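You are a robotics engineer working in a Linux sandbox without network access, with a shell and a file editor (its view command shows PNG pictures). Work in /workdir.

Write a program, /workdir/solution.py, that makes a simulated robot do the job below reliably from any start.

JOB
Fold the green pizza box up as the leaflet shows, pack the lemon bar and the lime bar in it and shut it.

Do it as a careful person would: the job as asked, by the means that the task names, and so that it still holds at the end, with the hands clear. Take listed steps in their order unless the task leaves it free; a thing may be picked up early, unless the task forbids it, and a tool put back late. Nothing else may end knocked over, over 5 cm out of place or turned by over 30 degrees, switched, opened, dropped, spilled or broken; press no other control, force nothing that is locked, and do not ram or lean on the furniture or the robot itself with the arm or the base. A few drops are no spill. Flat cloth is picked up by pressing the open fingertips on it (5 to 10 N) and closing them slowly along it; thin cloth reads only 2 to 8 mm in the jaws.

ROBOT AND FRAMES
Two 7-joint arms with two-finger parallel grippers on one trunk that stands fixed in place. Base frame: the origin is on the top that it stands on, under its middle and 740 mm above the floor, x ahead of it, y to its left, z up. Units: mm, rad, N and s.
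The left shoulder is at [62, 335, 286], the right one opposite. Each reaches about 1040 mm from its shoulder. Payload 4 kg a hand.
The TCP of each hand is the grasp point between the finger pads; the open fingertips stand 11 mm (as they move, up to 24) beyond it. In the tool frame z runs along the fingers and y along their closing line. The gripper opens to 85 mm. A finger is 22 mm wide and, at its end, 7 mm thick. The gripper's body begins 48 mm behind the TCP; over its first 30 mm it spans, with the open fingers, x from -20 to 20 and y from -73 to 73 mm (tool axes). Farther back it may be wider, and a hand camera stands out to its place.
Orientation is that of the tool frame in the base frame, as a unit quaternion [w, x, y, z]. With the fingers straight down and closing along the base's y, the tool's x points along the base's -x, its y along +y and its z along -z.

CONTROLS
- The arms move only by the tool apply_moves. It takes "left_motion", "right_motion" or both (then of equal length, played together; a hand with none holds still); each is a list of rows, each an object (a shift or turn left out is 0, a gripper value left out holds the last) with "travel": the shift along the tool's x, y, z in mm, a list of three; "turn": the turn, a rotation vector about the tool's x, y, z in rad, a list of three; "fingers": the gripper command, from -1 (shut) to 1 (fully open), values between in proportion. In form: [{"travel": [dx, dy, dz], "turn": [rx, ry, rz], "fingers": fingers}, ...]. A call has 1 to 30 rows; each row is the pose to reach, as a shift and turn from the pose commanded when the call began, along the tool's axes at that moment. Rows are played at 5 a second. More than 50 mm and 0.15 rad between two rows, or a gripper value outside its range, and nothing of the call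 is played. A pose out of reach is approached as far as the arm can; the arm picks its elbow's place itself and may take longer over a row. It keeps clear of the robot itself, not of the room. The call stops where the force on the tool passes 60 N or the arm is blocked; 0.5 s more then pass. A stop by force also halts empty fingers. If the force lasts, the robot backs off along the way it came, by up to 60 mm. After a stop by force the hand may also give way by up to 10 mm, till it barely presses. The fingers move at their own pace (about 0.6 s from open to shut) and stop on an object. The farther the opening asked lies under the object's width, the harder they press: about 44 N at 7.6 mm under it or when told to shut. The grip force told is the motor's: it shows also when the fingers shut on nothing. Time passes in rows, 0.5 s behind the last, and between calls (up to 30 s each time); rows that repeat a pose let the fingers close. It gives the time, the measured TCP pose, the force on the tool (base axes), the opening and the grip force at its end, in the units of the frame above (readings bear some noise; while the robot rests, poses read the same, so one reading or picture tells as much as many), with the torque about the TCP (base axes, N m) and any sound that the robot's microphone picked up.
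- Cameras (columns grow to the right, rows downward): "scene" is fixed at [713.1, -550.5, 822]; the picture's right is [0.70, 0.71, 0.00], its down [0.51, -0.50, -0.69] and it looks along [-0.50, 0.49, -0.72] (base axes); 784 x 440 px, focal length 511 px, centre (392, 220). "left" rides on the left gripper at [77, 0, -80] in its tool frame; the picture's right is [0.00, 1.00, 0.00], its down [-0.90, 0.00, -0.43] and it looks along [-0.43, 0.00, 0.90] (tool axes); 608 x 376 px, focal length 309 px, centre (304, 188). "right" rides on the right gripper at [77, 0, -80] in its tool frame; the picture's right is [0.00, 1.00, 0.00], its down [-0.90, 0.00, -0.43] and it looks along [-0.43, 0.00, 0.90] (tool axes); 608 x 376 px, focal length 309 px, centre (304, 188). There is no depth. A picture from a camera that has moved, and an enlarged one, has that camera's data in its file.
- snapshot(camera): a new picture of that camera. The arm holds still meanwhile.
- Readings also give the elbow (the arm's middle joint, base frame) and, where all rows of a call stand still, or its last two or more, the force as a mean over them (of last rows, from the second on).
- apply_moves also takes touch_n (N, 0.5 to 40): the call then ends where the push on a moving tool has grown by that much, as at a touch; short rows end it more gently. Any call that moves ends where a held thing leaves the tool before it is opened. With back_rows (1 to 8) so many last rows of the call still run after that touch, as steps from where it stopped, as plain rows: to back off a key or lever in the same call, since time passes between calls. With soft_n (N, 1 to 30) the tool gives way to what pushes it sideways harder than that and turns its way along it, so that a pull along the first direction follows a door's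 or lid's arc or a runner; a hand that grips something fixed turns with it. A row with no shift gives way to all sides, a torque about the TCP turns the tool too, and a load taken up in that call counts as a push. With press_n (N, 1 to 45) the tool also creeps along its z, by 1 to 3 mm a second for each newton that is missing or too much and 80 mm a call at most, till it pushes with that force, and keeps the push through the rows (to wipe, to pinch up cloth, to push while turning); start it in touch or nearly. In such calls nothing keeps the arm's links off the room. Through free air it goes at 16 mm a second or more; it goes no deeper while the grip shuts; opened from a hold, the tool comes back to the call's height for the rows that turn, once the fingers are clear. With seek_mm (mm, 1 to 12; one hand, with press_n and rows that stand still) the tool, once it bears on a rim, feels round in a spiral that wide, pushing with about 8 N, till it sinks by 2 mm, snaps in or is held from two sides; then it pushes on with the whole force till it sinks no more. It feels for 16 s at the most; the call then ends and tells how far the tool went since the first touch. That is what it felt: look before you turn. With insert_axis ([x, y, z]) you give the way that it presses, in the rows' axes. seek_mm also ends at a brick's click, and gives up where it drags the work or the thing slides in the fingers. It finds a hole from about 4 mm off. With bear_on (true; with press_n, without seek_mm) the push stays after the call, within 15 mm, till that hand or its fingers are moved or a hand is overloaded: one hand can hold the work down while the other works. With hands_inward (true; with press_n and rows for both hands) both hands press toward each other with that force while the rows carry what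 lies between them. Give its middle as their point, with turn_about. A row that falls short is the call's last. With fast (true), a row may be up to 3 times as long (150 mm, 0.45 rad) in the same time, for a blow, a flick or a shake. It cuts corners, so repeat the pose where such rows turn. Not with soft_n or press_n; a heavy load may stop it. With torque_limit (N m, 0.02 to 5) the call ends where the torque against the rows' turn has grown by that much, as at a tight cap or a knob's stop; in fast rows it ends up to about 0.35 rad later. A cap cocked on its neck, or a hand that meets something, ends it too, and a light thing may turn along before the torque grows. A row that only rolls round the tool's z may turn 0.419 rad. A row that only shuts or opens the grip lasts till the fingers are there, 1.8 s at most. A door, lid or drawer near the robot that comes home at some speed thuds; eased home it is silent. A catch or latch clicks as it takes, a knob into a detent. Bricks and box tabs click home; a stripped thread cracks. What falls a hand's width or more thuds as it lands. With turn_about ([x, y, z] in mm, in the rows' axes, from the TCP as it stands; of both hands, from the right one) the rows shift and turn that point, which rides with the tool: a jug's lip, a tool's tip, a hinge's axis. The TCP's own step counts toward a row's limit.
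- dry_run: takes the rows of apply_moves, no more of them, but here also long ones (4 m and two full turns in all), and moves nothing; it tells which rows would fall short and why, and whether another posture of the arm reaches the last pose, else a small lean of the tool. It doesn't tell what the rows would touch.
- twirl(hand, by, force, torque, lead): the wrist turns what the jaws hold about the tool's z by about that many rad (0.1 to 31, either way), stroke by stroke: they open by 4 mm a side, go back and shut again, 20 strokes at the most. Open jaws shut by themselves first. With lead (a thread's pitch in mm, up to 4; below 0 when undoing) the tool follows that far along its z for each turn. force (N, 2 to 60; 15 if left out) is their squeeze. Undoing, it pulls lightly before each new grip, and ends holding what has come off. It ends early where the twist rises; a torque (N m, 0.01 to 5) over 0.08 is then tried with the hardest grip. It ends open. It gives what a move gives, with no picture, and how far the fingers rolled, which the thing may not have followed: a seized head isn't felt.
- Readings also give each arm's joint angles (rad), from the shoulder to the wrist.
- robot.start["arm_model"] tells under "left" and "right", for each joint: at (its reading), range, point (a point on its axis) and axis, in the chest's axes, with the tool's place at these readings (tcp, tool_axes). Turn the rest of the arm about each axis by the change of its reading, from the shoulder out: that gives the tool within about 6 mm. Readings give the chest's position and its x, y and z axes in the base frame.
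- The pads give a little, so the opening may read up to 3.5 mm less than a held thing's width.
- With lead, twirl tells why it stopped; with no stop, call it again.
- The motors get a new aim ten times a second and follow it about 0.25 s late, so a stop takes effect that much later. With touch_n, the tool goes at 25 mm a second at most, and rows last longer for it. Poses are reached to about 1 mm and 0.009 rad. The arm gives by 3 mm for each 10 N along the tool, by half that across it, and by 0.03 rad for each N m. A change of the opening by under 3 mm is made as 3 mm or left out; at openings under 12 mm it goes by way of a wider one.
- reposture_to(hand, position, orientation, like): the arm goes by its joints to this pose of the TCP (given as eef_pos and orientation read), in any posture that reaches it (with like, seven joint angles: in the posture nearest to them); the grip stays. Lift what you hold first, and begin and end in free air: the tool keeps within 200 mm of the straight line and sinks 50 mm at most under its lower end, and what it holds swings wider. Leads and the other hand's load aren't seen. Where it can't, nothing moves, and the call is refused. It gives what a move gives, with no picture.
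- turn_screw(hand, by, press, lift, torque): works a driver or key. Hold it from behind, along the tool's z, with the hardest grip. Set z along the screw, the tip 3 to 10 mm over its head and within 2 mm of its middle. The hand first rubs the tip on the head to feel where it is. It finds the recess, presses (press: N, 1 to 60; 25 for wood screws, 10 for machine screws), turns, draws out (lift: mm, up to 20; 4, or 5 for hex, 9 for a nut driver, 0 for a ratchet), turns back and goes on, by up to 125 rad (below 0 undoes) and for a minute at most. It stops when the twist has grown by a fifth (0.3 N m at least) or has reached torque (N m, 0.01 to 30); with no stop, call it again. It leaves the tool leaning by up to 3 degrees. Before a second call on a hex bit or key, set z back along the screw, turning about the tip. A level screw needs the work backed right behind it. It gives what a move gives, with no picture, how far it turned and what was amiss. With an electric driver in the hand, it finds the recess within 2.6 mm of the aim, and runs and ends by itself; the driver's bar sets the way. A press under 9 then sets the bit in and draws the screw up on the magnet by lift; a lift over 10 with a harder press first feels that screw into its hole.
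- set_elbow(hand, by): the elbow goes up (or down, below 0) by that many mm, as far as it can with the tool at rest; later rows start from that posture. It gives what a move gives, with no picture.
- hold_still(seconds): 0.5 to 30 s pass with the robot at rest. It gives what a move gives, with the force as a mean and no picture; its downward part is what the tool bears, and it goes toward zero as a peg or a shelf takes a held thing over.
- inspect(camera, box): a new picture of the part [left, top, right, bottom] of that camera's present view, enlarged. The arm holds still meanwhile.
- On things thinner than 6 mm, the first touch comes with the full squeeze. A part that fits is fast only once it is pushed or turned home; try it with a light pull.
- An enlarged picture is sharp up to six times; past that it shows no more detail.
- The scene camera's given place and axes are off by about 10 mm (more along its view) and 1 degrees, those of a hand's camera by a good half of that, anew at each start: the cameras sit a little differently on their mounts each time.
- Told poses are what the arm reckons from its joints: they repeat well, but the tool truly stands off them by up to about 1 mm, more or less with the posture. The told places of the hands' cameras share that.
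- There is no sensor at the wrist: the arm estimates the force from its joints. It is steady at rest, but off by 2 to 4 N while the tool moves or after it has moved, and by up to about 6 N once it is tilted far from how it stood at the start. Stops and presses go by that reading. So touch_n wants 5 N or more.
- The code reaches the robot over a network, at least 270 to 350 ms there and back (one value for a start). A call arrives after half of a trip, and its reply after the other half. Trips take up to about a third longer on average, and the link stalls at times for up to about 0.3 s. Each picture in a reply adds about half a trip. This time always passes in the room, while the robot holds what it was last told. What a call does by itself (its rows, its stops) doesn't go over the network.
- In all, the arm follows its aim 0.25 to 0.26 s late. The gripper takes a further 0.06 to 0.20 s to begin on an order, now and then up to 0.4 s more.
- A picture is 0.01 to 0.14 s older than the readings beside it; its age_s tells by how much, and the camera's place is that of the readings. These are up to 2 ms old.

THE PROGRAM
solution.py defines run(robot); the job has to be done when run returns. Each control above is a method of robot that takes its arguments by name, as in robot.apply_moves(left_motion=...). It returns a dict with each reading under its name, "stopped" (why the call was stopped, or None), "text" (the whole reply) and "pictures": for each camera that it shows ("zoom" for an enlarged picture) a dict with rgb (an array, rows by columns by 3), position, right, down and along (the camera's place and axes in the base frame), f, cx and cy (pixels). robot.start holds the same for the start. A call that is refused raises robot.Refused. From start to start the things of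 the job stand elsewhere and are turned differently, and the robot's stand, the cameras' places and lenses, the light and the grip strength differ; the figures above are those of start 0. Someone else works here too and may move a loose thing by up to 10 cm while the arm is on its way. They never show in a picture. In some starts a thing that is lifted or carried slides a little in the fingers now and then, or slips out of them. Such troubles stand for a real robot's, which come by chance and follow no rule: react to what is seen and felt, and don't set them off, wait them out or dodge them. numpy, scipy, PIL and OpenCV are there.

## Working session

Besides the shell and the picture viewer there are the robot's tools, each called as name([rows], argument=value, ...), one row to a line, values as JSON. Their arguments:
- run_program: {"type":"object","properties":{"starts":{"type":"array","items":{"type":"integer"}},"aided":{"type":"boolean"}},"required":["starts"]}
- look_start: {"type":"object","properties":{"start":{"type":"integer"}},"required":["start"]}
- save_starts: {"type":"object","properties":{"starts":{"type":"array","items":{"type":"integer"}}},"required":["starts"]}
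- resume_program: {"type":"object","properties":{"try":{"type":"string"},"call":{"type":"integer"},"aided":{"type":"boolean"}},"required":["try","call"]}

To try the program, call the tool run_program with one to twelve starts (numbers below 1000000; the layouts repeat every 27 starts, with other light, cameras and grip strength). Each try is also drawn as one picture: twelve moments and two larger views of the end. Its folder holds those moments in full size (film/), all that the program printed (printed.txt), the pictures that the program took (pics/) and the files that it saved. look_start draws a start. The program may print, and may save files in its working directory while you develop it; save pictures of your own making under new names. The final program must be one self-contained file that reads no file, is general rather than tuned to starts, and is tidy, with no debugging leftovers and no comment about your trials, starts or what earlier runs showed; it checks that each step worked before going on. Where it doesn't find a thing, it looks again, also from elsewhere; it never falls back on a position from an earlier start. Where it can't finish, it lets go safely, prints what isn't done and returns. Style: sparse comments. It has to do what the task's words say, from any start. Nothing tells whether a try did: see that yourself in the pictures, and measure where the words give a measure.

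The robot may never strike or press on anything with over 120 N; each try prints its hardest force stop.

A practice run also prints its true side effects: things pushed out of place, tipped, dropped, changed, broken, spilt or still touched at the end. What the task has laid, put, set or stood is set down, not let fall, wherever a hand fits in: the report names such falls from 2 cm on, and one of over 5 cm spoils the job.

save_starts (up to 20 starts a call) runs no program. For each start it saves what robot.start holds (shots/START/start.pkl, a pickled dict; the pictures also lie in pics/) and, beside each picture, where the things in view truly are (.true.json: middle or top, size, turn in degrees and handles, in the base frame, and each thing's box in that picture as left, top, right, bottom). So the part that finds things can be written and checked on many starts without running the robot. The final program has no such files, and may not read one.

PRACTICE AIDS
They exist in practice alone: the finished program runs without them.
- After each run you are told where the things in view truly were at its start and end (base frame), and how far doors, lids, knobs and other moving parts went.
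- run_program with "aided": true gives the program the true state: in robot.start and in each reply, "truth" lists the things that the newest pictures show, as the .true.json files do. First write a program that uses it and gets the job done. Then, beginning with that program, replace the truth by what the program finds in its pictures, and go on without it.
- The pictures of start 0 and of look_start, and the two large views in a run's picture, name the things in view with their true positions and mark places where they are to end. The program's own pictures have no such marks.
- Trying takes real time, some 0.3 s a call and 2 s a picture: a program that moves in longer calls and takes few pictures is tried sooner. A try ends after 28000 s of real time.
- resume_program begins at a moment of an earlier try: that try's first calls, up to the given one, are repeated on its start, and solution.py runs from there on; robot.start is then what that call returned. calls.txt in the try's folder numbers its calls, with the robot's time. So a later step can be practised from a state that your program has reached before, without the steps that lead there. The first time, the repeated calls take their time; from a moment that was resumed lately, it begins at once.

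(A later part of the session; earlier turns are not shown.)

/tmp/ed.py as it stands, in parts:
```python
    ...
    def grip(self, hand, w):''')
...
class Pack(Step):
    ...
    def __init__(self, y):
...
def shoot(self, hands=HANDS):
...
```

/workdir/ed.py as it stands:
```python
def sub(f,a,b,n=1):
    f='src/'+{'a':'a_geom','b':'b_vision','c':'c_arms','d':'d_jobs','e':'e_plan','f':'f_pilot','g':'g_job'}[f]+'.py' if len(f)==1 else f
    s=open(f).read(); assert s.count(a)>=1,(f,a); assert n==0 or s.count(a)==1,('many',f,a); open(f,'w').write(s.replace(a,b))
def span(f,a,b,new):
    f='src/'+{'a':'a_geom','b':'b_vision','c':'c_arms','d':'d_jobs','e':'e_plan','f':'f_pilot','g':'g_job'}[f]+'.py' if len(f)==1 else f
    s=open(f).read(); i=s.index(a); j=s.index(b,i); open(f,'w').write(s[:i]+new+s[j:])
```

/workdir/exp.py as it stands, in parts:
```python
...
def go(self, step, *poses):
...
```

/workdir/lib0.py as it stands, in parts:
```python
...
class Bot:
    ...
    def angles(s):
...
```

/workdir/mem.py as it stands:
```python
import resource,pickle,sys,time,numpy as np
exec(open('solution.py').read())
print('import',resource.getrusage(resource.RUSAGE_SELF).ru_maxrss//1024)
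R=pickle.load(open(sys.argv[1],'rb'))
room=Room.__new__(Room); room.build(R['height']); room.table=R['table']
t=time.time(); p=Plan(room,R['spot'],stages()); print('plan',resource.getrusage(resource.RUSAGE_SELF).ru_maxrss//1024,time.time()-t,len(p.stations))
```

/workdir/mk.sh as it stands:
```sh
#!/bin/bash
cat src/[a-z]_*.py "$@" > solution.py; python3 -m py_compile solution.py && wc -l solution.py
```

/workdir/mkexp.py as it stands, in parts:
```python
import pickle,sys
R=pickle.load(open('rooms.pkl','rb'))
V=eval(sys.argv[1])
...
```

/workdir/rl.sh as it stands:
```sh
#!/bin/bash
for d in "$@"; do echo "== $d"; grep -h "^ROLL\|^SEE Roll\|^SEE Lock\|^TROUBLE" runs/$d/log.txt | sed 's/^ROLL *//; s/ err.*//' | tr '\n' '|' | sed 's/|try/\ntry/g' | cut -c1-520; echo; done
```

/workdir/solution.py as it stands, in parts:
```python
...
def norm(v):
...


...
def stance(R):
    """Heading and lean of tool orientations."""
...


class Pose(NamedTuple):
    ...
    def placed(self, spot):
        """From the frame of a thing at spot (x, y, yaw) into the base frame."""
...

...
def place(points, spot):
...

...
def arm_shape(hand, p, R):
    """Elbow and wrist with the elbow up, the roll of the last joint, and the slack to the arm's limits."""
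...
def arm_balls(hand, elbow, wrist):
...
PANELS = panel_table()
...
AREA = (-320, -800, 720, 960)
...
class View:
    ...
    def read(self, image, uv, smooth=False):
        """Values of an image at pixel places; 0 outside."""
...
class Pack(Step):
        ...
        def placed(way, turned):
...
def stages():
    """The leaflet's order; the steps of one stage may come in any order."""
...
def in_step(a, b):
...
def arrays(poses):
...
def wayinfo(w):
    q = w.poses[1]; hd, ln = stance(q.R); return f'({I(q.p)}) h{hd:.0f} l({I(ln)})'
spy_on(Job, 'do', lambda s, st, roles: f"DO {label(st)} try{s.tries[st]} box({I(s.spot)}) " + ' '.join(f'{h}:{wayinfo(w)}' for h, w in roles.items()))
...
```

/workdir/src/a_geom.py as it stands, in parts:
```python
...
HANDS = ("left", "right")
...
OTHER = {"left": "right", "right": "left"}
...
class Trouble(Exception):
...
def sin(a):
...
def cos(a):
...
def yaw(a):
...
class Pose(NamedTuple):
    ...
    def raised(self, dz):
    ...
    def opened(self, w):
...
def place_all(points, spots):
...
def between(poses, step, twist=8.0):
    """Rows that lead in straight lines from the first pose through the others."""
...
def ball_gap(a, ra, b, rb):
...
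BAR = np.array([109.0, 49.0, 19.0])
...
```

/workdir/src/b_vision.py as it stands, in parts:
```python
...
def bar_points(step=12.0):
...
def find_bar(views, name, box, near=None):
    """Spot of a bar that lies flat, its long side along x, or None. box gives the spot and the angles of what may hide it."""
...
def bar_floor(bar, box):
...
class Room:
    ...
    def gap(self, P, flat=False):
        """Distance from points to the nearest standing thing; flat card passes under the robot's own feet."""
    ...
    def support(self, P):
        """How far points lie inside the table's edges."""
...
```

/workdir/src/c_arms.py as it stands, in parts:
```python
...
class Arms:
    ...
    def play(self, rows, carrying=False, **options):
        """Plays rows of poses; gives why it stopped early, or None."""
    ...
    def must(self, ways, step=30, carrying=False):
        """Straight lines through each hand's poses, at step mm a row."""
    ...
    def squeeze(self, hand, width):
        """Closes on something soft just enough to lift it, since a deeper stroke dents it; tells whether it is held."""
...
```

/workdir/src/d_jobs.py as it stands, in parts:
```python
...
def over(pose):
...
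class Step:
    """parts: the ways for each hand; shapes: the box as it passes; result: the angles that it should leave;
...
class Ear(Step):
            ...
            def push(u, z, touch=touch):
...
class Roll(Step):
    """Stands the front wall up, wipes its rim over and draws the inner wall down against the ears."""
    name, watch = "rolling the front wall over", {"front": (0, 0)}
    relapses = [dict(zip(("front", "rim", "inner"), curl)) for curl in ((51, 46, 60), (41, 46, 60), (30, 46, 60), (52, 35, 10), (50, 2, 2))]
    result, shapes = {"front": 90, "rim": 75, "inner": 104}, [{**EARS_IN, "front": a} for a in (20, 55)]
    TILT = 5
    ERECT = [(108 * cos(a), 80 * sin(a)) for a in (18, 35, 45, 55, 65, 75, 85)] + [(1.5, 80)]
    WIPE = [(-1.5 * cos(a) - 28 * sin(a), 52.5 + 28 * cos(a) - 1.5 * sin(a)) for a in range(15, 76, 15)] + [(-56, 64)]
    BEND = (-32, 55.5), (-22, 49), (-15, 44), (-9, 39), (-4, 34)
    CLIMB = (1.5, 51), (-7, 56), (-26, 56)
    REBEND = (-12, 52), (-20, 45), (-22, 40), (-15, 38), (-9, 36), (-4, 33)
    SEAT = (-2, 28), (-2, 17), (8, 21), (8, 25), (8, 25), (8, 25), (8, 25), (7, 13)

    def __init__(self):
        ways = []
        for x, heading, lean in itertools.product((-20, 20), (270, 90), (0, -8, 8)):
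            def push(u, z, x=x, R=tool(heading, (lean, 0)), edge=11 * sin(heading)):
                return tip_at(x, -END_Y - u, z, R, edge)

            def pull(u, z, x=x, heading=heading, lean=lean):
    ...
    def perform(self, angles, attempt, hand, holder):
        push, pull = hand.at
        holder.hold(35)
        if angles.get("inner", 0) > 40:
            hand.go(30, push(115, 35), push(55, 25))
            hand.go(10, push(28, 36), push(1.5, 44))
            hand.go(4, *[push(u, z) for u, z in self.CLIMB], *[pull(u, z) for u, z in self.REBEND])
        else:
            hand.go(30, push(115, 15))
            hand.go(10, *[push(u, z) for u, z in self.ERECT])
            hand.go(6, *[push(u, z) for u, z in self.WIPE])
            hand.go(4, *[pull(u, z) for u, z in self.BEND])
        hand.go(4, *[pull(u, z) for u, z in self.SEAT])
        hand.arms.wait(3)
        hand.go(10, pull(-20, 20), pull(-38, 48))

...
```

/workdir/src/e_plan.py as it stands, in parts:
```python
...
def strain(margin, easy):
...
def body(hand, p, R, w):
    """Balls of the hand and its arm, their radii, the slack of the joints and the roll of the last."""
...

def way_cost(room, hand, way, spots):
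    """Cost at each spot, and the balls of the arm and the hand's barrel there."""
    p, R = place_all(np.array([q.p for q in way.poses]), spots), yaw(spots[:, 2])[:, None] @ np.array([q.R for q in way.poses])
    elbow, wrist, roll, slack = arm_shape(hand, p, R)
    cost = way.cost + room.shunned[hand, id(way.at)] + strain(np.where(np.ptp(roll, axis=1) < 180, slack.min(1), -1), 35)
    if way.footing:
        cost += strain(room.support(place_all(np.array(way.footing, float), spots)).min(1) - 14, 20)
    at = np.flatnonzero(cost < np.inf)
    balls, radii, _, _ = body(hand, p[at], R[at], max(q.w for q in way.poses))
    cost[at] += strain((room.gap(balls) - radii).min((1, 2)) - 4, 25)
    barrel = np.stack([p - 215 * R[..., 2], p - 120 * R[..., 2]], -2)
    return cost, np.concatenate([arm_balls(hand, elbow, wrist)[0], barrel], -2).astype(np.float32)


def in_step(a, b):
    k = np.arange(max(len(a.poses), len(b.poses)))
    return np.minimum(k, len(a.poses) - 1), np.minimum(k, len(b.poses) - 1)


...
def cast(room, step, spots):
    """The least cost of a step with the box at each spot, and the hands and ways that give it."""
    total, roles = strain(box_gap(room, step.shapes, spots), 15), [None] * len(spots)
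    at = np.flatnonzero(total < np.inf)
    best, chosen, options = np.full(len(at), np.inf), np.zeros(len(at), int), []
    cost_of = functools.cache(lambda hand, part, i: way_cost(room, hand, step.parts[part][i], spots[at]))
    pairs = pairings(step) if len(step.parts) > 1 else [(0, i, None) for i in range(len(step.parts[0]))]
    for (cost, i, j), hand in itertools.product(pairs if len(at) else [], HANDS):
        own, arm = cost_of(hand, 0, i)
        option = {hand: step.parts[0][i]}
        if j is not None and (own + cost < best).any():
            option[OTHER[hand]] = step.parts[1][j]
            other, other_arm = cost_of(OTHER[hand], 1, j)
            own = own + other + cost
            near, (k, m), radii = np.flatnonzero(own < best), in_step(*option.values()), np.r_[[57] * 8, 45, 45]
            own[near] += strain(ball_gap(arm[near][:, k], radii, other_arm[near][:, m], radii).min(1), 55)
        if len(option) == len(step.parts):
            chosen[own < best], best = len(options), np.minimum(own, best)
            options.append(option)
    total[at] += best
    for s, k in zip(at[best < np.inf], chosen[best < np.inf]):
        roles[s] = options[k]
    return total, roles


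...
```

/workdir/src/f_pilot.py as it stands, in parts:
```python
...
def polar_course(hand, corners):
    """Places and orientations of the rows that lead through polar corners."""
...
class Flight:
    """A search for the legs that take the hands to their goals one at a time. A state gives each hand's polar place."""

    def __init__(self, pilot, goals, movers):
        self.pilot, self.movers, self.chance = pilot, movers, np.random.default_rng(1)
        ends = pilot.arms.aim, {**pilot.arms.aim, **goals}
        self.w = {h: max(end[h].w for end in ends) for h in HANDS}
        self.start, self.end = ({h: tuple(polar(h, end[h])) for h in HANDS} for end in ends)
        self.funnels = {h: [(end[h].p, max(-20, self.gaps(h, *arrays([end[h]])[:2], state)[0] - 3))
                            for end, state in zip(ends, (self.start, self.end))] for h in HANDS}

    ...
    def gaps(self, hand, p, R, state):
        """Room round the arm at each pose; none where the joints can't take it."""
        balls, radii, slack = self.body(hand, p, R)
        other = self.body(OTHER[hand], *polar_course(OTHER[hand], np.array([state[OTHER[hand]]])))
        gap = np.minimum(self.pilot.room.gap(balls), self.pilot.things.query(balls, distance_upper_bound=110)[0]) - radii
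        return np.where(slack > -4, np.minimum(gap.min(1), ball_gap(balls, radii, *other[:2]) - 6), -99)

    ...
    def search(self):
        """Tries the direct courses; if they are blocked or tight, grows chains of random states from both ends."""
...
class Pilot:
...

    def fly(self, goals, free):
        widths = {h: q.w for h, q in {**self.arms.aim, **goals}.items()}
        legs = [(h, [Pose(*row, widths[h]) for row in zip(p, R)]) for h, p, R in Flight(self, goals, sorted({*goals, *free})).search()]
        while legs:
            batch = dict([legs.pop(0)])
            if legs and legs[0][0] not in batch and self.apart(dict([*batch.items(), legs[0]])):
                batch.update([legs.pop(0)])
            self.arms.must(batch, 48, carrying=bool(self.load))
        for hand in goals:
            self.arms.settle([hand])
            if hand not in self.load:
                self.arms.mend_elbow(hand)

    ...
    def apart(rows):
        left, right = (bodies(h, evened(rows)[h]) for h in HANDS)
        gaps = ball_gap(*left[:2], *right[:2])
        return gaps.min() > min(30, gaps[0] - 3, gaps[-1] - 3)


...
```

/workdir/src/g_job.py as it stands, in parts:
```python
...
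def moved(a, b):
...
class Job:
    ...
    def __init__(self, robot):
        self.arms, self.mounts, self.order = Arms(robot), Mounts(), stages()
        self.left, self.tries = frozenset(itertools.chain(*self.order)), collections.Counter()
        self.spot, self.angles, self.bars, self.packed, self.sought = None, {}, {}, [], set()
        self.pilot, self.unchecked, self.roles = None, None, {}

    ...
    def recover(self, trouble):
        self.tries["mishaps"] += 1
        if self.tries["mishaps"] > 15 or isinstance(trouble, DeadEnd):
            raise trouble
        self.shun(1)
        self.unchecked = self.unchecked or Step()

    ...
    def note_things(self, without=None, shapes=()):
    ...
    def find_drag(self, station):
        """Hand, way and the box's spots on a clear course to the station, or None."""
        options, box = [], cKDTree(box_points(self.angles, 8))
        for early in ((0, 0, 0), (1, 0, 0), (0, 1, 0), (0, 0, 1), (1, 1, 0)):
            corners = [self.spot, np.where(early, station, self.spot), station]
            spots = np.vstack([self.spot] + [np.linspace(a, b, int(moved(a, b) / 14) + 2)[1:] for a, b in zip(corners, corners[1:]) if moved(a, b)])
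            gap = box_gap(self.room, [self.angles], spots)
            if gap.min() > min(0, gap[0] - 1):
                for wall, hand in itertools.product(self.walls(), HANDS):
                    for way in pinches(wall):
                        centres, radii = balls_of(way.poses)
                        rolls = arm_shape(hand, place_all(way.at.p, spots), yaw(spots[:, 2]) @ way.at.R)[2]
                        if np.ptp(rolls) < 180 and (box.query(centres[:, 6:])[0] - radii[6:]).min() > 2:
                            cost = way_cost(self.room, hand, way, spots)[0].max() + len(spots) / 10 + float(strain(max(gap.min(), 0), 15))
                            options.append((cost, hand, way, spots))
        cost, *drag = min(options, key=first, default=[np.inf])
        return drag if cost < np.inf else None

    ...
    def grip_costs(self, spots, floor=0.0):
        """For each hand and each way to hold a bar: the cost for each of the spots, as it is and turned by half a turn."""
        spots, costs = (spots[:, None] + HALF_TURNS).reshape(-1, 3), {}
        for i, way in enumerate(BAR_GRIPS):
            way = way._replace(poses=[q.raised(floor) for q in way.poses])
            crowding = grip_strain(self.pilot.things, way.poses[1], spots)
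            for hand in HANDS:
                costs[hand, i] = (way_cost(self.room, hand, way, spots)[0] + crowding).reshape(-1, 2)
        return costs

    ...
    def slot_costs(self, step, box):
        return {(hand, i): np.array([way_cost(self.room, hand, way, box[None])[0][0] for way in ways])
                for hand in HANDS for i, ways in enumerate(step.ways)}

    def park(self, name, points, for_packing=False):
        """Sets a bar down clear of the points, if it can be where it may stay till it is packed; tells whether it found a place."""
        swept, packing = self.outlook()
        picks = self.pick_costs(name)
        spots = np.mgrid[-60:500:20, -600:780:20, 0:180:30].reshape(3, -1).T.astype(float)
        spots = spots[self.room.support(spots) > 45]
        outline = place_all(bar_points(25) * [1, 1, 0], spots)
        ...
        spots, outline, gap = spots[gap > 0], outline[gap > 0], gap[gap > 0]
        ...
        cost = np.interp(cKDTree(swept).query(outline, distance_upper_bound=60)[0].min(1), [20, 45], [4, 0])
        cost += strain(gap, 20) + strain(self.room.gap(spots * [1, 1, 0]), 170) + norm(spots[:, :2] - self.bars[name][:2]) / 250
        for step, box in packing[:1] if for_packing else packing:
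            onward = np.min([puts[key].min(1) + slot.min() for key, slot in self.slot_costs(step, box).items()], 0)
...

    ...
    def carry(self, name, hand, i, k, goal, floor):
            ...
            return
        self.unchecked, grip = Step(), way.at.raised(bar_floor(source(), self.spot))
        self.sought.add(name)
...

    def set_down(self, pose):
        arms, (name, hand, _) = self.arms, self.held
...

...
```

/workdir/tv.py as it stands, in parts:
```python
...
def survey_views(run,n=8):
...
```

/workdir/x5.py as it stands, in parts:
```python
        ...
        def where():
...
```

resume_program(try="086_start73", call=213, aided=true)

```text
start 73: the program ran to its end; ended at 596 s after 41 calls; force stops 0; side effects: none; picture: runs/087_start73/film.png
truly, at the start (base frame, mm): green pizza box middle [161.0, 137.0, 2.0], turned -3.0 degrees; lemon bar middle [216.0, -281.0, 10.0], turned 22.0 degrees; lime bar middle [42.0, -147.0, 10.0], turned 68.0 degrees; leaflet middle [430.0, 244.0, 133.0], turned -93.0 degrees; loaf tin middle [495.0, -280.0, 35.0], turned -84.0 degrees; green pizza box right side middle [263.0, 131.0, 2.0], turned to -0.0 degrees (shut 90.0, open 0.0); green pizza box right front ear middle [256.0, 24.0, 2.0], turned to -0.0 degrees (shut 90.0, open 0.0); green pizza box right back ear middle [269.0, 238.0, 2.0], turned to 0.0 degrees (shut 90.0, open 0.0)
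truly, at the end (base frame, mm): green pizza box middle [250.0, -70.0, 2.0], turned 49.0 degrees; lemon bar middle [221.0, -321.0, 10.0], turned 60.0 degrees; green pizza box inside top [249.0, -69.0, 3.0], turned 49.0 degrees; lime bar middle [22.0, -163.0, 10.0], turned 30.0 degrees; green pizza box wall top middle [309.0, -121.0, 53.0], turned to 80.8 degrees (shut 90.0, open 0.0); green pizza box inner wall middle [307.0, -119.0, 28.0], turned to 98.3 degrees (shut 90.0, open 0.0); green pizza box front wall middle [312.0, -123.0, 27.0], turned to 89.5 degrees (shut 90.0, open 0.0); green pizza box right side middle [299.0, -13.0, 27.0], turned to 91.4 degrees (shut 90.0, open 0.0); green pizza box left side middle [200.0, -128.0, 27.0], turned to 91.4 degrees (shut 90.0, open 0.0); green pizza box left back ear middle [161.0, -56.0, 26.0], turned to 93.1 degrees (shut 90.0, open 0.0); green pizza box right back ear middle [221.0, 17.0, 26.0], turned to 88.7 degrees (shut 90.0, open 0.0); green pizza box back wall middle [168.0, 0.0, 2.0], turned to -0.0 degrees (shut 90.0, open 0.0); loaf tin middle [495.0, -280.0, 35.0], turned -84.0 degrees; green pizza box lid middle [91.0, 66.0, 2.0], turned to 0.0 degrees (shut 90.0, open 0.0); green pizza box left lid wing middle [29.0, -1.0, 2.0], turned to 0.6 degrees (shut 90.0, open 0.0); green pizza box right lid wing middle [148.0, 138.0, 2.0], turned to 1.0 degrees (shut 90.0, open 0.0)
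truly, parts that move: green pizza box right side turns from 90 (shut) to 0 (open) degrees: -0 at the start, -0.1 to 158.9 on the way, 91.4 at the end; green pizza box right front ear turns from 90 (shut) to 0 (open) degrees: -0 at the start, -72 to 158.4 on the way, 89.6 at the end; green pizza box right back ear turns from 90 (shut) to 0 (open) degrees: 0 at the start, -71.9 to 155.4 on the way, 88.7 at the end; green pizza box back wall turns from 90 (shut) to 0 (open) degrees: -0 at the start, -4.6 to 0.3 on the way, -0 at the end; green pizza box left side turns from 90 (shut) to 0 (open) degrees: -0 at the start, -0 to 158.9 on the way, 91.4 at the end; green pizza box left back ear turns from 90 (shut) to 0 (open) degrees: 0 at the start, -69.1 to 162.7 on the way, 93.1 at the end; green pizza box front wall turns from 90 (shut) to 0 (open) degrees: -0 at the start, -0.2 to 90.2 on the way, 89.5 at the end; green pizza box lid turns from 90 (shut) to 0 (open) degrees: 0 at the start, -0.3 to 3.5 on the way, 0 at the end
Stopped: enough
Not done: folding up a wing, folding up a flap, raising the back wall, packing the bars, bringing the lid down, shutting the lid
```

resume_program(try="086_start76", call=202, aided=true)

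```text
start 76: the program ran to its end; ended at 585 s after 52 calls; force stops 0; side effects: none; picture: runs/088_start76/film.png
truly, at the start (base frame, mm): green pizza box middle [215.0, -148.0, 2.0], turned -174.0 degrees; lemon bar middle [206.0, 187.0, 10.0], turned -61.0 degrees; green pizza box inside top [215.0, -150.0, 3.0], turned -174.0 degrees; lime bar middle [199.0, 90.0, 10.0], turned 93.0 degrees; green pizza box left lid wing middle [329.0, -349.0, 2.0], turned to 0.0 degrees (shut 90.0, open 0.0); green pizza box left back ear middle [328.0, -243.0, 2.0], turned to 0.0 degrees (shut 90.0, open 0.0); green pizza box lid middle [238.0, -356.0, 2.0], turned to 0.0 degrees (shut 90.0, open 0.0); green pizza box left side middle [316.0, -137.0, 2.0], turned to -0.0 degrees (shut 90.0, open 0.0); green pizza box left front ear middle [304.0, -30.0, 2.0], turned to -0.0 degrees (shut 90.0, open 0.0); green pizza box back wall middle [227.0, -255.0, 2.0], turned to -0.0 degrees (shut 90.0, open 0.0); green pizza box lid flap middle [248.0, -453.0, 2.0], turned to 0.0 degrees (shut 90.0, open 0.0); green pizza box inner wall middle [197.0, 15.0, 2.0], turned to -0.0 degrees (shut 90.0, open 0.0); green pizza box wall top middle [200.0, -13.0, 2.0], turned to -0.0 degrees (shut 90.0, open 0.0); green pizza box front wall middle [203.0, -42.0, 2.0], turned to -0.0 degrees (shut 90.0, open 0.0); green pizza box right lid wing middle [147.0, -370.0, 2.0], turned to 0.0 degrees (shut 90.0, open 0.0); green pizza box right back ear middle [125.0, -266.0, 2.0], turned to 0.0 degrees (shut 90.0, open 0.0)
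truly, at the end (base frame, mm): green pizza box middle [246.0, -170.0, 2.0], turned -173.0 degrees; lemon bar middle [206.0, 187.0, 10.0], turned -61.0 degrees; green pizza box inside top [246.0, -172.0, 3.0], turned -173.0 degrees; lime bar middle [81.0, 142.0, 10.0], turned 180.0 degrees; green pizza box inner wall middle [236.0, -82.0, 61.0], turned to 51.7 degrees (shut 90.0, open 0.0); green pizza box wall top middle [233.0, -59.0, 46.0], turned to 46.8 degrees (shut 90.0, open 0.0); green pizza box right front ear middle [189.0, -98.0, 28.0], turned to 89.5 degrees (shut 90.0, open 0.0); green pizza box front wall middle [235.0, -74.0, 22.0], turned to 52.9 degrees (shut 90.0, open 0.0); green pizza box right side middle [169.0, -179.0, 27.0], turned to 87.8 degrees (shut 90.0, open 0.0); green pizza box left side middle [322.0, -161.0, 27.0], turned to 89.9 degrees (shut 90.0, open 0.0); green pizza box right back ear middle [207.0, -254.0, 28.0], turned to 89.0 degrees (shut 90.0, open 0.0); green pizza box left back ear middle [303.0, -242.0, 27.0], turned to 89.8 degrees (shut 90.0, open 0.0); green pizza box back wall middle [259.0, -277.0, 2.0], turned to 0.0 degrees (shut 90.0, open 0.0); leaflet middle [-158.0, -298.0, 133.0], turned 97.0 degrees; green pizza box right lid wing middle [180.0, -392.0, 2.0], turned to 0.2 degrees (shut 90.0, open 0.0)
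truly, parts that move: green pizza box left lid wing turns from 90 (shut) to 0 (open) degrees: 0 at the start, 0 to 0.5 on the way, 0.5 at the end; green pizza box left back ear turns from 90 (shut) to 0 (open) degrees: 0 at the start, -71.3 to 157.6 on the way, 89.8 at the end; green pizza box lid turns from 90 (shut) to 0 (open) degrees: 0 at the start, -0.5 to 2.8 on the way, -0 at the end; green pizza box left side turns from 90 (shut) to 0 (open) degrees: -0 at the start, -0.1 to 158.7 on the way, 89.9 at the end; green pizza box left front ear turns from 90 (shut) to 0 (open) degrees: -0 at the start, -71.4 to 157.1 on the way, 89.9 at the end; green pizza box back wall turns from 90 (shut) to 0 (open) degrees: -0 at the start, -3.6 to 9.1 on the way, 0 at the end; green pizza box lid flap turns from 90 (shut) to 0 (open) degrees: 0 at the start, 0 to 0.1 on the way, 0.1 at the end; green pizza box inner wall turns from 90 (shut) to 0 (open) degrees: -0 at the start, -0 to 109 on the way, 51.7 at the end
Stopped: enough
Not done: rolling the front wall over, locking the front wall, folding up a wing, folding up a flap, raising the back wall, packing the bars, bringing the lid down, shutting the lid
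```

```bash
cd /workdir; ls runs | tail -2; ./rl.sh $(ls runs | tail -2)
```

```text
087_start73
088_start76
== 087_start73
try0|[86 6 5] e(24 81) F(-2 -1)|[90 68 10] e(-33 66) F(-3 0)|[84 88 16] e(-22 51) F(1 4)|[87 69 78] e(-14 41) F(13 4)|[90 70 104] e(-8 36) F(11 4)|[90 70 105] e(-10 23) F(16 11)|[90 70 110] e(1 25) F(16 -1)|[90 70 110] e(1 25) F(16 -1)|[90 74 106] e(1 17) F(14 9)|[90 77 102] e(-38 49) F(-1 -1)|SEE Roll front=90|SEE Lock |TROUBLE enough @advance<work|

== 088_start76
try0|[88 47 64] e(23 44) F(-2 -3)|[91 45 61] e(15 56) F(-30 10)|[91 44 60] e(15 46) F(-33 14)|[91 44 60] e(15 38) F(-29 20)|[91 44 60] e(17 20) F(-31 18)|[91 44 60] e(15 26) F(-13 4)|[91 44 60] e(15 26) F(-13 4)|[91 45 60] e(17 18) F(-19 17)|TROUBLE stopped in row 7 (left hand): the arm was blocked; the commanded pose is now the measured one @must<go<go<perform<perform|SEE Roll front=53
try1|[88 47 52] e(23 44) F(-1 -1)|[91 47 52] e(13 57) F(-28 7)|[92 47 52] e(14 47) F(-30 12)|[92 47 52] e(14 38) F(-28 16)|[92 47 52] e(16 21) F(-32 16)|[91 47 52] e(14 25) F(-14 3)|[91 47 52] e(14 25) F(-14 2)|[91 49 52] e(16 17) F(-21 12)|TROUBLE stopped in row 7 (left hand): the arm was blocked; the commanded pose is now the measured one @must<go<go<perform<perform|SEE Roll front=53|TROUBLE enough @advance<work|
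```

```bash
cd /workdir && ./mk.sh >/dev/null && cat > t30.py <<'E'
import re,glob,sys
exec(open('solution.py').read())
def short(k): return k if isinstance(k, str) else k[0][0] + ''.join('-+'[v > 0] for v in k[1:])
def label(st): return type(st).__name__ + (' ' + short(st.panel) if hasattr(st, 'panel') else '')
S={label(s):s for st in stages() for s in st}
def I(v): return ' '.join(str(int(round(x))) for x in v)
def wayinfo(w):
    q = w.poses[1]; hd, ln = stance(q.R); return f'({I(q.p)}) h{hd:.0f} l({I(ln)})'
res=[]
for f in sorted(glob.glob('runs/08[56]*/log.txt')+glob.glob('runs/077*/log.txt')):
    L=open(f).read().split('\n')
    for i,l in enumerate(L):
        m=re.match(r'DO (.*) try\d box\((.*?)\) (\w+):(.*) (left|right):(.*)',l)
        if not m: continue
        st=S[m[1]]; spot=np.array(m[2].split(),float)
        a=[w for w in st.parts[0] if wayinfo(w)==m[4]]; b=[w for w in st.parts[1] if wayinfo(w)==m[6]]
        if not a or not b: continue
        a,b=a[0],b[0]; k,mm=in_step(a,b); B=[]
        for h,w in ((m[3],a),(m[5],b)):
            p,R,_=arrays([q.placed(spot) for q in w.poses]); e,wr,_,_=arm_shape(h,p,R)
            B.append(np.concatenate([arm_balls(h,e,wr)[0],np.stack([p-215*R[...,2],p-120*R[...,2]],-2)],-2))
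        r=np.r_[[57]*8,45,45]; G=norm(B[0][k][:,:,None]-B[1][mm][:,None])-r[:,None]-r
        nxt=next((x for x in L[i+1:] if not x.startswith('  ')),'')
        txt=' '.join(L[i+1:L.index(nxt,i+1)]) if nxt else ''
        res.append((G.min(),np.unravel_index(G.argmin(),G.shape),f[5:-8],m[1],'MEET' if 'meet the other' in txt else '',nxt[:40] if 'TROUB' in nxt else ''))
res.sort(key=first)
print(len(res))
for r in res[:22]+[r for r in res[22:] if r[4]]: print(round(r[0]),tuple(map(int,r[1])),*r[2:])
E
python3 t30.py
```

```text
414
1 (2, 7, 0) 086_start71 Ear e--  
1 (2, 7, 0) 085_start71 Ear e--  
2 (2, 7, 0) 085_start70 Ear e--  
3 (2, 7, 0) 086_start59 Ear e--  
3 (2, 7, 0) 085_start59 Ear e--  
5 (0, 1, 7) 086_start70 Roll MEET TROUBLE a pose was out of reach @play<mu
9 (2, 5, 4) 086_start59 Roll MEET TROUBLE a pose was out of reach @play<mu
9 (4, 7, 0) 077_start7 Ear e+-  
9 (0, 4, 5) 077_start2 Roll  
10 (2, 5, 5) 086_start70 Ear e--  
13 (2, 4, 5) 077_start23 Ear e++  
13 (4, 5, 5) 085_start59 Fold s+  
14 (2, 7, 0) 077_start2 Ear e--  
15 (4, 5, 5) 086_start59 Fold s+  
15 (2, 7, 0) 086_start23 Ear e-+  
17 (0, 1, 7) 086_start70 Roll MEET TROUBLE a pose would be out of reach @re
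18 (0, 1, 7) 086_start2 Roll MEET TROUBLE a pose would be out of reach @re
18 (2, 7, 0) 086_start66 Ear e++  
19 (2, 7, 0) 086_start2 Ear e--  
19 (2, 7, 0) 086_start71 Ear e-+  
20 (0, 1, 7) 086_start2 Roll  
20 (2, 1, 7) 077_start26 LowerLid  
22 (0, 1, 7) 086_start59 Roll MEET TROUBLE a pose would be out of reach @re
26 (2, 0, 7) 085_start66 LowerLid MEET TROUBLE a pose was out of reach @play<mu
26 (3, 7, 4) 085_start71 RaiseBack MEET TROUBLE a pose would be out of reach @re
27 (2, 7, 0) 086_start78 Ear e++ MEET TROUBLE a pose was out of reach @play<mu
27 (2, 4, 5) 085_start71 Ear e++ MEET TROUBLE a pose would be out of reach @re
29 (4, 5, 5) 086_start59 Fold s+ MEET TROUBLE a pose was out of reach @play<mu
41 (4, 9, 9) 077_start25 Fold flap MEET TROUBLE a pose was out of reach @play<mu
47 (2, 4, 5) 077_start25 Fold w- MEET TROUBLE a pose was out of reach @play<mu
```

```bash
cd /workdir && python3 - <<'E'
from ed import *
span('e','def way_cost(','def in_step(','''def placed_all(way, spots):
    p, R = np.array([q.p for q in way.poses]), np.array([q.R for q in way.poses])
    return place_all(p, spots), yaw(spots[:, 2])[:, None] @ R


def way_cost(room, hand, way, spots):
    p, R = placed_all(way, spots)
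    _, _, roll, slack = arm_shape(hand, p, R)
    cost = way.cost + room.shunned[hand, id(way.at)] + strain(np.where(np.ptp(roll, axis=1) < 180, slack.min(1), -1), 35)
    if way.footing:
        cost += strain(room.support(place_all(np.array(way.footing, float), spots)).min(1) - 14, 20)
    at = np.flatnonzero(cost < np.inf)
    balls, radii, _, _ = body(hand, p[at], R[at], max(q.w for q in way.poses))
    cost[at] += strain((room.gap(balls) - radii).min((1, 2)) - 4, 25)
    return cost


def arms_gap(roles, spots):
    """Room between the two arms, down to the barrels of the hands."""
    balls, radii = [], np.r_[[57] * 8, 45, 45]
    for (hand, way), k in zip(roles.items(), in_step(*roles.values())):
        p, R = placed_all(way, spots)
        barrel = np.stack([p - 215 * R[..., 2], p - 120 * R[..., 2]], -2)
        balls.append(np.concatenate([arm_balls(hand, *arm_shape(hand, p, R)[:2])[0], barrel], -2)[:, k].astype(np.float32))
    return ball_gap(balls[0], radii, balls[1], radii).min(1)


''')
span('e','        own, arm = cost_of(hand, 0, i)','        if len(option) == len(step.parts):','''        own, option = cost_of(hand, 0, i) + cost, {hand: step.parts[0][i]}
        if j is not None and (own < best).any():
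            option[OTHER[hand]] = step.parts[1][j]
            own += cost_of(OTHER[hand], 1, j)
            near = np.flatnonzero(own < best)
            if len(near):
                own[near] += 2.5 * strain(arms_gap(option, spots[at[near]]), 55)
''')
sub('g','way_cost(self.room, hand, way, spots)[0].max()','way_cost(self.room, hand, way, spots).max()')
sub('g','way_cost(self.room, hand, way, spots)[0] + crowding','way_cost(self.room, hand, way, spots) + crowding')
sub('g','way_cost(self.room, hand, way, box[None])[0][0]','way_cost(self.room, hand, way, box[None])[0]')
sub('f','''    def __init__(self, pilot, goals, movers):
        self.pilot, self.movers, self.chance = pilot, movers, np.random.default_rng(1)
        ends = pilot.arms.aim, {**pilot.arms.aim, **goals}
''','''    def __init__(self, pilot, start, goals, free):
        self.pilot, self.movers, self.chance = pilot, sorted({*goals, *free}), np.random.default_rng(1)
        ends = start, {**start, **goals}
''')
sub('f','''        other = self.body(OTHER[hand], *polar_course(OTHER[hand], np.array([state[OTHER[hand]]])))
''','''        other, sizes, _ = self.body(OTHER[hand], *polar_course(OTHER[hand], np.array([state[OTHER[hand]]])))
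        apart = ball_gap(balls, radii + 8 * (radii > 50), other, sizes + 8 * (sizes > 50)) - 6
''')
sub('f','np.minimum(gap.min(1), ball_gap(balls, radii, *other[:2]) - 6), -99)','np.minimum(gap.min(1), apart), -99)')
sub('f','max(-20, self.gaps(','max(-30, self.gaps(')
sub('f','''    def fly(self, goals, free):
        widths = {h: q.w for h, q in {**self.arms.aim, **goals}.items()}
        legs = [(h, [Pose(*row, widths[h]) for row in zip(p, R)]) for h, p, R in Flight(self, goals, sorted({*goals, *free})).search()]
''','''    def fly(self, goals, free):
        self.follow(Flight(self, self.arms.aim, goals, free).search(), goals)

    def follow(self, legs, goals):
        widths = {h: q.w for h, q in {**self.arms.aim, **goals}.items()}
        legs = [(h, [Pose(*row, widths[h]) for row in zip(p, R)]) for h, p, R in legs]
''')
sub('f','return gaps.min() > min(30, gaps[0] - 3, gaps[-1] - 3)','return gaps.min() > min(45, gaps[0] - 3, gaps[-1] - 3)')
span('g','''        self.unchecked, grip = Step(), way.at.raised(bar_floor''','    def set_down(','''        grip, put = way.at.raised(bar_floor(source(), self.spot)), way.at.raised(floor).placed(goal())
        load, above = (np.r_[bar_points(18), bar_points(18) * [1, 1, 0]] - way.at.p) @ way.at.R, put.raised(64 if floor else 18)
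        legs = self.route(name, hand, load, grip.raised(18).placed(source()), above)
        self.unchecked = Step()
        self.sought.add(name)
        arms.must({hand: [grip.raised(36).placed(source())]}, 30)
        seen = find_bar(self.shoot([hand]), name, (self.spot, self.angles), source())
        if seen is None and self.tries[name] < 2 or seen is not None and moved(seen, source()) > 12:
            self.tries[name] += 1
            return
        pick = grip.placed(source())
        arms.play({hand: between([arms.aim[hand], pick], 6)}, touch_n=6)
        if arms.aim[hand].p[2] > pick.p[2] + 4 or not arms.squeeze(hand, BAR[1]):
            raise Trouble(f"the {name} bar was missed")
        width = arms.aim[hand].w
        self.note_things(without=name)
        self.pilot.load, self.held = {hand: load}, (name, hand, pick.opened(width))
        arms.must({hand: [arms.aim[hand].raised(18)]}, 10, carrying=True)
        self.pilot.follow(legs, {hand: above.opened(width)})
        self.set_down(put.opened(width))

    def route(self, name, hand, load, start, goal):
        """The legs for carrying a bar, found before it is touched."""
        self.note_things(without=name)
        self.pilot.load = {hand: load}
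        try:
            return Flight(self.pilot, {**self.arms.aim, hand: start.opened(BAR[1])}, {hand: goal.opened(BAR[1])}, HANDS).search()
        except NoWay:
            self.cut_off.append(goal.p[:2])
            raise
        finally:
            self.pilot.load = {}

''')
sub('g','self.pilot, self.unchecked, self.roles = None, None, {}','self.pilot, self.unchecked, self.roles, self.cut_off = None, None, {}, []')
sub('g','''norm(spots[:, :2] - self.bars[name][:2]) / 250
''','''norm(spots[:, :2] - self.bars[name][:2]) / 130
        cost += sum(5.0 * (norm(spots[:, :2] - place) < 160) for place in self.cut_off)
''')
sub('g','self.tries["mishaps"] > 15','self.tries["mishaps"] > 25')
sub('d','''    CLIMB = (1.5, 51), (-7, 56), (-26, 56)
''','')
sub('d','SEAT = (-2, 28), (-2, 17), (8, 21), (8, 25), (8, 25), (8, 25), (8, 25), (7, 13)','SEAT = (-3, 28), (-3, 17), (6, 21), (6, 25), (6, 25), (6, 25), (6, 13)')
span('d','''            hand.go(30, push(115, 35), push(55, 25))''','''        else:
            hand.go(30, push(115, 15))''','''            # Sprung back: the finger presses just behind the rim and takes the wall along by friction.
            arc = [(90, angles["front"]), (51, angles["front"]), (51.5, 62), (53, 74), (54, 84), (55, 92)]
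            above, *course = [push(r * cos(a + 12), 1.5 + r * sin(a + 12)) for r, a in arc]
            hand.go(30, over(above), above)
            hand.go(4, *course, push(-26, 55.5), *[pull(u, z) for u, z in self.REBEND])
''')
E
grep -n "way_cost" *.py src/*.py | grep -v "^solution" | cut -c1-110; ./mk.sh; python3 mem.py runs/086_start57/room.pkl
```

```text
t18.py:9:        for h in HANDS: ok|=np.isfinite(way_cost(R,h,way,G)[0])
t21.py:8:    ok={h:np.min([way_cost(R,h,w,G)[0] for w in pinches(('side',1))],0)<np.inf for h in HANDS}
t23.py:12:        f=np.min([way_cost(R,h,w,S2)[0] for h in HANDS for w in ways],0).reshape(-1,2).min(1)<np.inf
src/e_plan.py:33:def way_cost(room, hand, way, spots):
src/e_plan.py:80:    cost_of = functools.cache(lambda hand, part, i: way_cost(room, hand, step.parts[part][i],
src/g_job.py:229:                            cost = way_cost(self.room, hand, way, spots).max() + len(spots) /
src/g_job.py:281:                costs[hand, i] = (way_cost(self.room, hand, way, spots) + crowding).reshape(-
src/g_job.py:289:        return {(hand, i): np.array([way_cost(self.room, hand, way, box[None])[0] for way in 
2034 solution.py
import 100
plan 233 61.33237338066101 3240
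```

```bash
cd /workdir && cat pv.py; cat runs/085_start69/log.txt | cut -c1-200 | tail -5; grep -n "class Room" -A95 src/b_vision.py
```

```text
exec(open('t4.py').read().split("if __name__")[0])
ims=[]
for n in map(int,sys.argv[1:]):
    R,s,B=room_of(n); im=cv2.applyColorMap((R.height*255/320).astype('u1'),cv2.COLORMAP_VIRIDIS); k=3; im=cv2.resize(im,None,fx=k,fy=k,interpolation=cv2.INTER_NEAREST)
    px=lambda P: np.round((P[:,[1,0]]-[AREA[1],AREA[0]])/8*k).astype(np.int32)
    for _,o in PANELS.values(): cv2.polylines(im,[px(place(o,s))],True,(0,255,0))
    for b in B: cv2.polylines(im,[px(place(bar_points(200)[[0,1,3,2]],b))],True,(0,200,255))
    (x0,y0),(x1,y1)=R.table; cv2.polylines(im,[px(np.array([[x0,y0],[x1,y0],[x1,y1],[x0,y1]]))],True,(255,255,255))
    for c in ((0,0),(62,335),(62,-335)): cv2.circle(im,tuple(px(np.array([c]))[0].tolist()),int(50/8*k),(0,0,255))
    cv2.putText(im,str(n),(5,20),0,.7,(255,255,255),2); ims.append(im); print(n,np.round(s),np.round(B),R.table.tolist())
while len(ims)%2: ims.append(ims[0]*0)
cv2.imwrite('v/m.png',np.vstack([np.hstack(ims[i:i+2]) for i in range(0,len(ims),2)]))
  #12 25s apply |l*11 p(545 191 369) w0/30 F(0 1 0) |r*11 p(545 -190 369) w0/32 F(-1 -2 1) 
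  #15 30s apply |l*17 p(250 395 375) w0/30 F(0 1 -2) |r*17 p(250 -395 375) w0/32 F(-2 -2 0) 
ROOM box(218 117 17) lemon(21 -173 -88) lime(319 -206 40) table(-80 -464 616 728)
TROUBLE the hands can't get at the box for folding up a side @advance<work
END real 336s
317:class Room:
318-    """The table top and the free space over it, from what the pictures show to be bare."""
319-    CELL, TOP = 8, 320
320-
321-    def __init__(self, views, box, bars):
322-        cells = ground_cells(0, self.CELL)
323-        blank = np.any([inside(outline, unplace(cells, box)) for _, outline in PANELS.values()], 0)
324-        ring = ndimage.binary_dilation(blank, iterations=7) & ~ndimage.binary_dilation(blank, iterations=2)
325-        levels = np.arange(0, self.TOP, self.CELL)
326-        voxels = (cells[:, :, None] + np.multiply.outer(levels, UP)).astype(np.float32)
327-        free, wood = np.zeros(voxels.shape[:3], bool), []
328-        for v in views:
329-            same = [(w, w.project(cells[ring])) for w in views if w.hand == v.hand]
330-            usual = np.median(np.vstack([w.read(w.rgb, uv)[w.read(w.open, uv) > 0] for w, uv in same]), 0) + 4
331-            red = cv2.blur(v.green, (5, 5)) * (usual[1] + usual[0]) / (usual[1] - usual[0])
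332-            things = np.zeros_like(v.open)
333-            for P in [place(o, box) for _, o in PANELS.values()] + [place(np.r_[bar_points(), bar_points() * [1, 1, 0]], s) for s in bars]:
334-                cv2.fillConvexPoly(things, cv2.convexHull(np.round(v.project(P).clip(-4000, 4000)).astype(np.int32)), 1)
335-            things = cv2.dilate(things, np.ones((13, 13), np.uint8)) > 0
336-            bare = (red > 0.33) & (red < 1.9) | things & ndimage.binary_dilation(v.card | v.bar["lemon"] | v.bar["lime"], iterations=9)
337-            bare = ndimage.binary_opening(bare & (v.open > 0), iterations=3)
338-            free |= v.read(bare, v.project(voxels))
339-            woodiness = red - 0.5 * np.log((v.rgb[..., 1] + 4) / usual[1])
340-            wood.append(np.where(v.read(bare & ~things, v.project(cells)), v.read(woodiness, v.project(cells)), np.nan))
341-        self.table = self.table_edges(np.ma.masked_invalid(wood).mean(0), cells, np.array([box, *bars, *map(shoulder, HANDS)])[:, :2])
342-        free[:, :, 0] |= blank | (trunk_gap(cells + 80 * UP) < 45)
343-        height = np.where(free.any(2), levels[free.argmax(2)], self.TOP)
344-        self.build(np.where(self.support(cells) > 0, ndimage.grey_opening(height, 3), ndimage.grey_opening(height, 9)))
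345-
346-    def build(self, height):
347-        cells, levels = ground_cells(0, self.CELL), np.arange(0, 800, self.CELL)
348-        self.height, self.shunned = height, collections.Counter()
349-        self.field = (ndimage.distance_transform_edt(levels >= height[..., None]).astype(np.float32) - 0.5) * self.CELL
350-        self.flat = self.field[:, :, :1].copy()
351-        for k, z in enumerate(levels):
352-            self.field[:, :, k] = np.minimum(self.field[:, :, k], trunk_gap(cells + z * UP))
353-
354-    @staticmethod
355-    def table_edges(wood, cells, known):
356-        """Lowest and highest x and y of the table: where the wood first ends beyond the things that lie on it."""
357-        edges = np.zeros((2, 2))
358-        for axis, (lo, hi) in enumerate([(-420, 420), (-60, 240)]):
359-            places, across = np.moveaxis(cells, axis, 0)[:, 0, axis], np.moveaxis(cells, axis, 0)[0, :, 1 - axis]
360-            profile = np.ma.median(np.moveaxis(wood, axis, 0)[:, (across > lo) & (across < hi)], 1).filled(0)
361-            for end, sign in enumerate((-1, 1)):
362-                out, level = sign * places[::sign], profile[::sign]
363-                drop, lasting = (np.convolve(level, np.sign(np.arange(-n, n + 1)) / n, "same") for n in (2, 6))
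364-                peaks = (drop > 0.2) & (lasting > 0.15) & (drop == ndimage.maximum_filter1d(drop, 5))
365-                peaks &= out > (sign * known[:, axis]).max() + 20
366-                edges[end, axis] = sign * (out[peaks][0] if peaks.any() else out[-1])
367-        return edges
368-
369-    def gap(self, P, flat=False):
370-        """Distance from points to the nearest standing thing; flat card passes under the robot's own feet."""
371-        field = self.flat if flat else self.field
372-        index = np.rint((P - [AREA[0], AREA[1], 0]) / self.CELL).astype(np.int32)
373-        return field.ravel()[np.ravel_multi_index(np.moveaxis(index, -1, 0), field.shape, mode="clip")]
374-
375-    def support(self, P):
376-        """How far points lie inside the table's edges."""
377-        return np.minimum(P[..., :2] - self.table[0], self.table[1] - P[..., :2]).min(-1)
```

```bash
cd /workdir && cat > pr.py <<'E'
import pickle,sys
exec(open('solution.py').read())
ims=[]
for a in sys.argv[1:]:
    if a.isdigit():
        s,B,H,T=pickle.load(open('rooms.pkl','rb'))[int(a)]
    else:
        D=pickle.load(open(f'runs/{a}/room.pkl','rb')); s,B,H,T=D['spot'],D['bars'],D['height'],D['table']
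    im=cv2.applyColorMap((H*255./320).astype('u1'),cv2.COLORMAP_VIRIDIS); k=3; im=cv2.resize(im,None,fx=k,fy=k,interpolation=cv2.INTER_NEAREST)
    px=lambda P: np.round((P[:,[1,0]]-[AREA[1],AREA[0]])/8*k).astype(np.int32)
    for _,o in PANELS.values(): cv2.polylines(im,[px(place(o,s))],True,(0,255,0))
    for b in B.values(): cv2.polylines(im,[px(place(bar_points(200)[[0,1,3,2]],b))],True,(0,200,255))
    (x0,y0),(x1,y1)=T; cv2.polylines(im,[px(np.array([[x0,y0],[x1,y0],[x1,y1],[x0,y1]]))],True,(255,255,255))
    for c in ((0,0),(62,335),(62,-335)): cv2.circle(im,tuple(px(np.array([c]))[0].tolist()),int(50/8*k),(0,0,255))
    cv2.putText(im,a,(5,20),0,.7,(255,255,255),2); ims.append(im); print(a,np.round(s),T.tolist())
while len(ims)%2: ims.append(ims[0]*0)
cv2.imwrite('v/m.png',np.vstack([np.hstack(ims[i:i+2]) for i in range(0,len(ims),2)]))
E
python3 pr.py 15 085_start69
```

```text
15 [217. 116.  17.] [[-80.0, -464.0], [616.0, 736.0]]
085_start69 [218. 117.  17.] [[-80.0, -464.0], [616.0, 728.0]]
```

View /workdir/v/m.png

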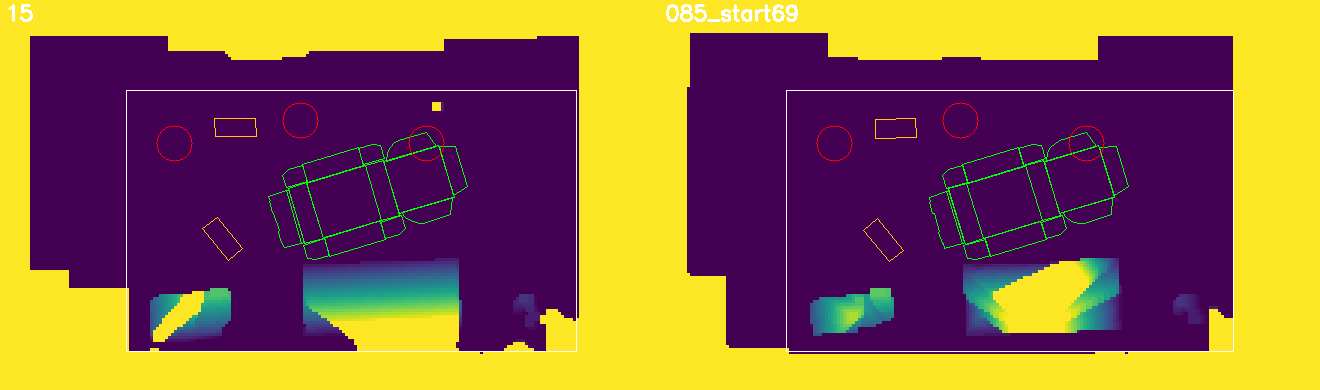

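```bash
cd /workdir && cat tv.py; cat > t31.py <<'E'
exec(open('tv.py').read().split("if __name__")[0])
V=survey_views('085_start69')
V=V[0] if isinstance(V,tuple) else V
ims=[cv2.resize(np.ascontiguousarray(v.rgb[...,::-1]).clip(0,255).astype('u1'),None,fx=.6,fy=.6) for v in V if v.hand=='left']
ims.append(ims[0]*0)
cv2.imwrite('v/m.png',np.vstack([np.hstack(ims[:3]),np.hstack(ims[3:6])]))
E
python3 t31.py
```

```text
exec(open('dv.py').read())
from PIL import Image
def survey_views(run,n=8):
    S=pickle.load(open(f'runs/{run}/shots.pkl','rb')); V=[]
    later=[s for s in S if s['by']!='survey']; M=later[0]['mounts'] if later else np.zeros((2,6))
    for s in [s for s in S if s['by']=='survey']:
        for k,h in enumerate(HANDS):
            f=sorted(glob.glob(f'runs/{run}/pics/*_{h}.png'))
            js=[(norm(np.array(json.load(open(g[:-4]+'.json'))['position'])-s['told'][k][0][0]),g) for g in f[:14]]
            g=min(js)[1]; (eye,ax),fo,c=s['told'][k]
            pic=dict(rgb=np.array(Image.open(g).convert('RGB')),position=eye,right=ax[0],down=ax[1],along=ax[2],f=fo,cx=c[0]+.5,cy=c[1]+.5)
            V.append(View(pic,h,M[k],robot_balls(s['last'],{h:rpose(s['last'],h) for h in HANDS})))
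    return V
if __name__=='__main__':
    rows=[]
    for run in sys.argv[1:]:
        V=survey_views(run); P=np.mgrid[260:440:1.5,-420:200:3,0:1].transpose(1,2,0,3)[:,:,:,0].astype(float); ims=[]
        for v in V[2:6]:
            im=v.read(v.rgb,v.project(P)); im=(im*min(3,120/np.percentile(im,70).clip(20))).clip(0,255).astype('u1').copy()
            for x in (300,336,360,400): im[int((x-260)/1.5),:12]=(255,0,0)
            ims.append(im)
        rows.append(np.hstack(ims))
    Image.fromarray(cv2.resize(np.vstack(rows),None,fx=1.5,fy=1.5)).save('v/m.png')
```

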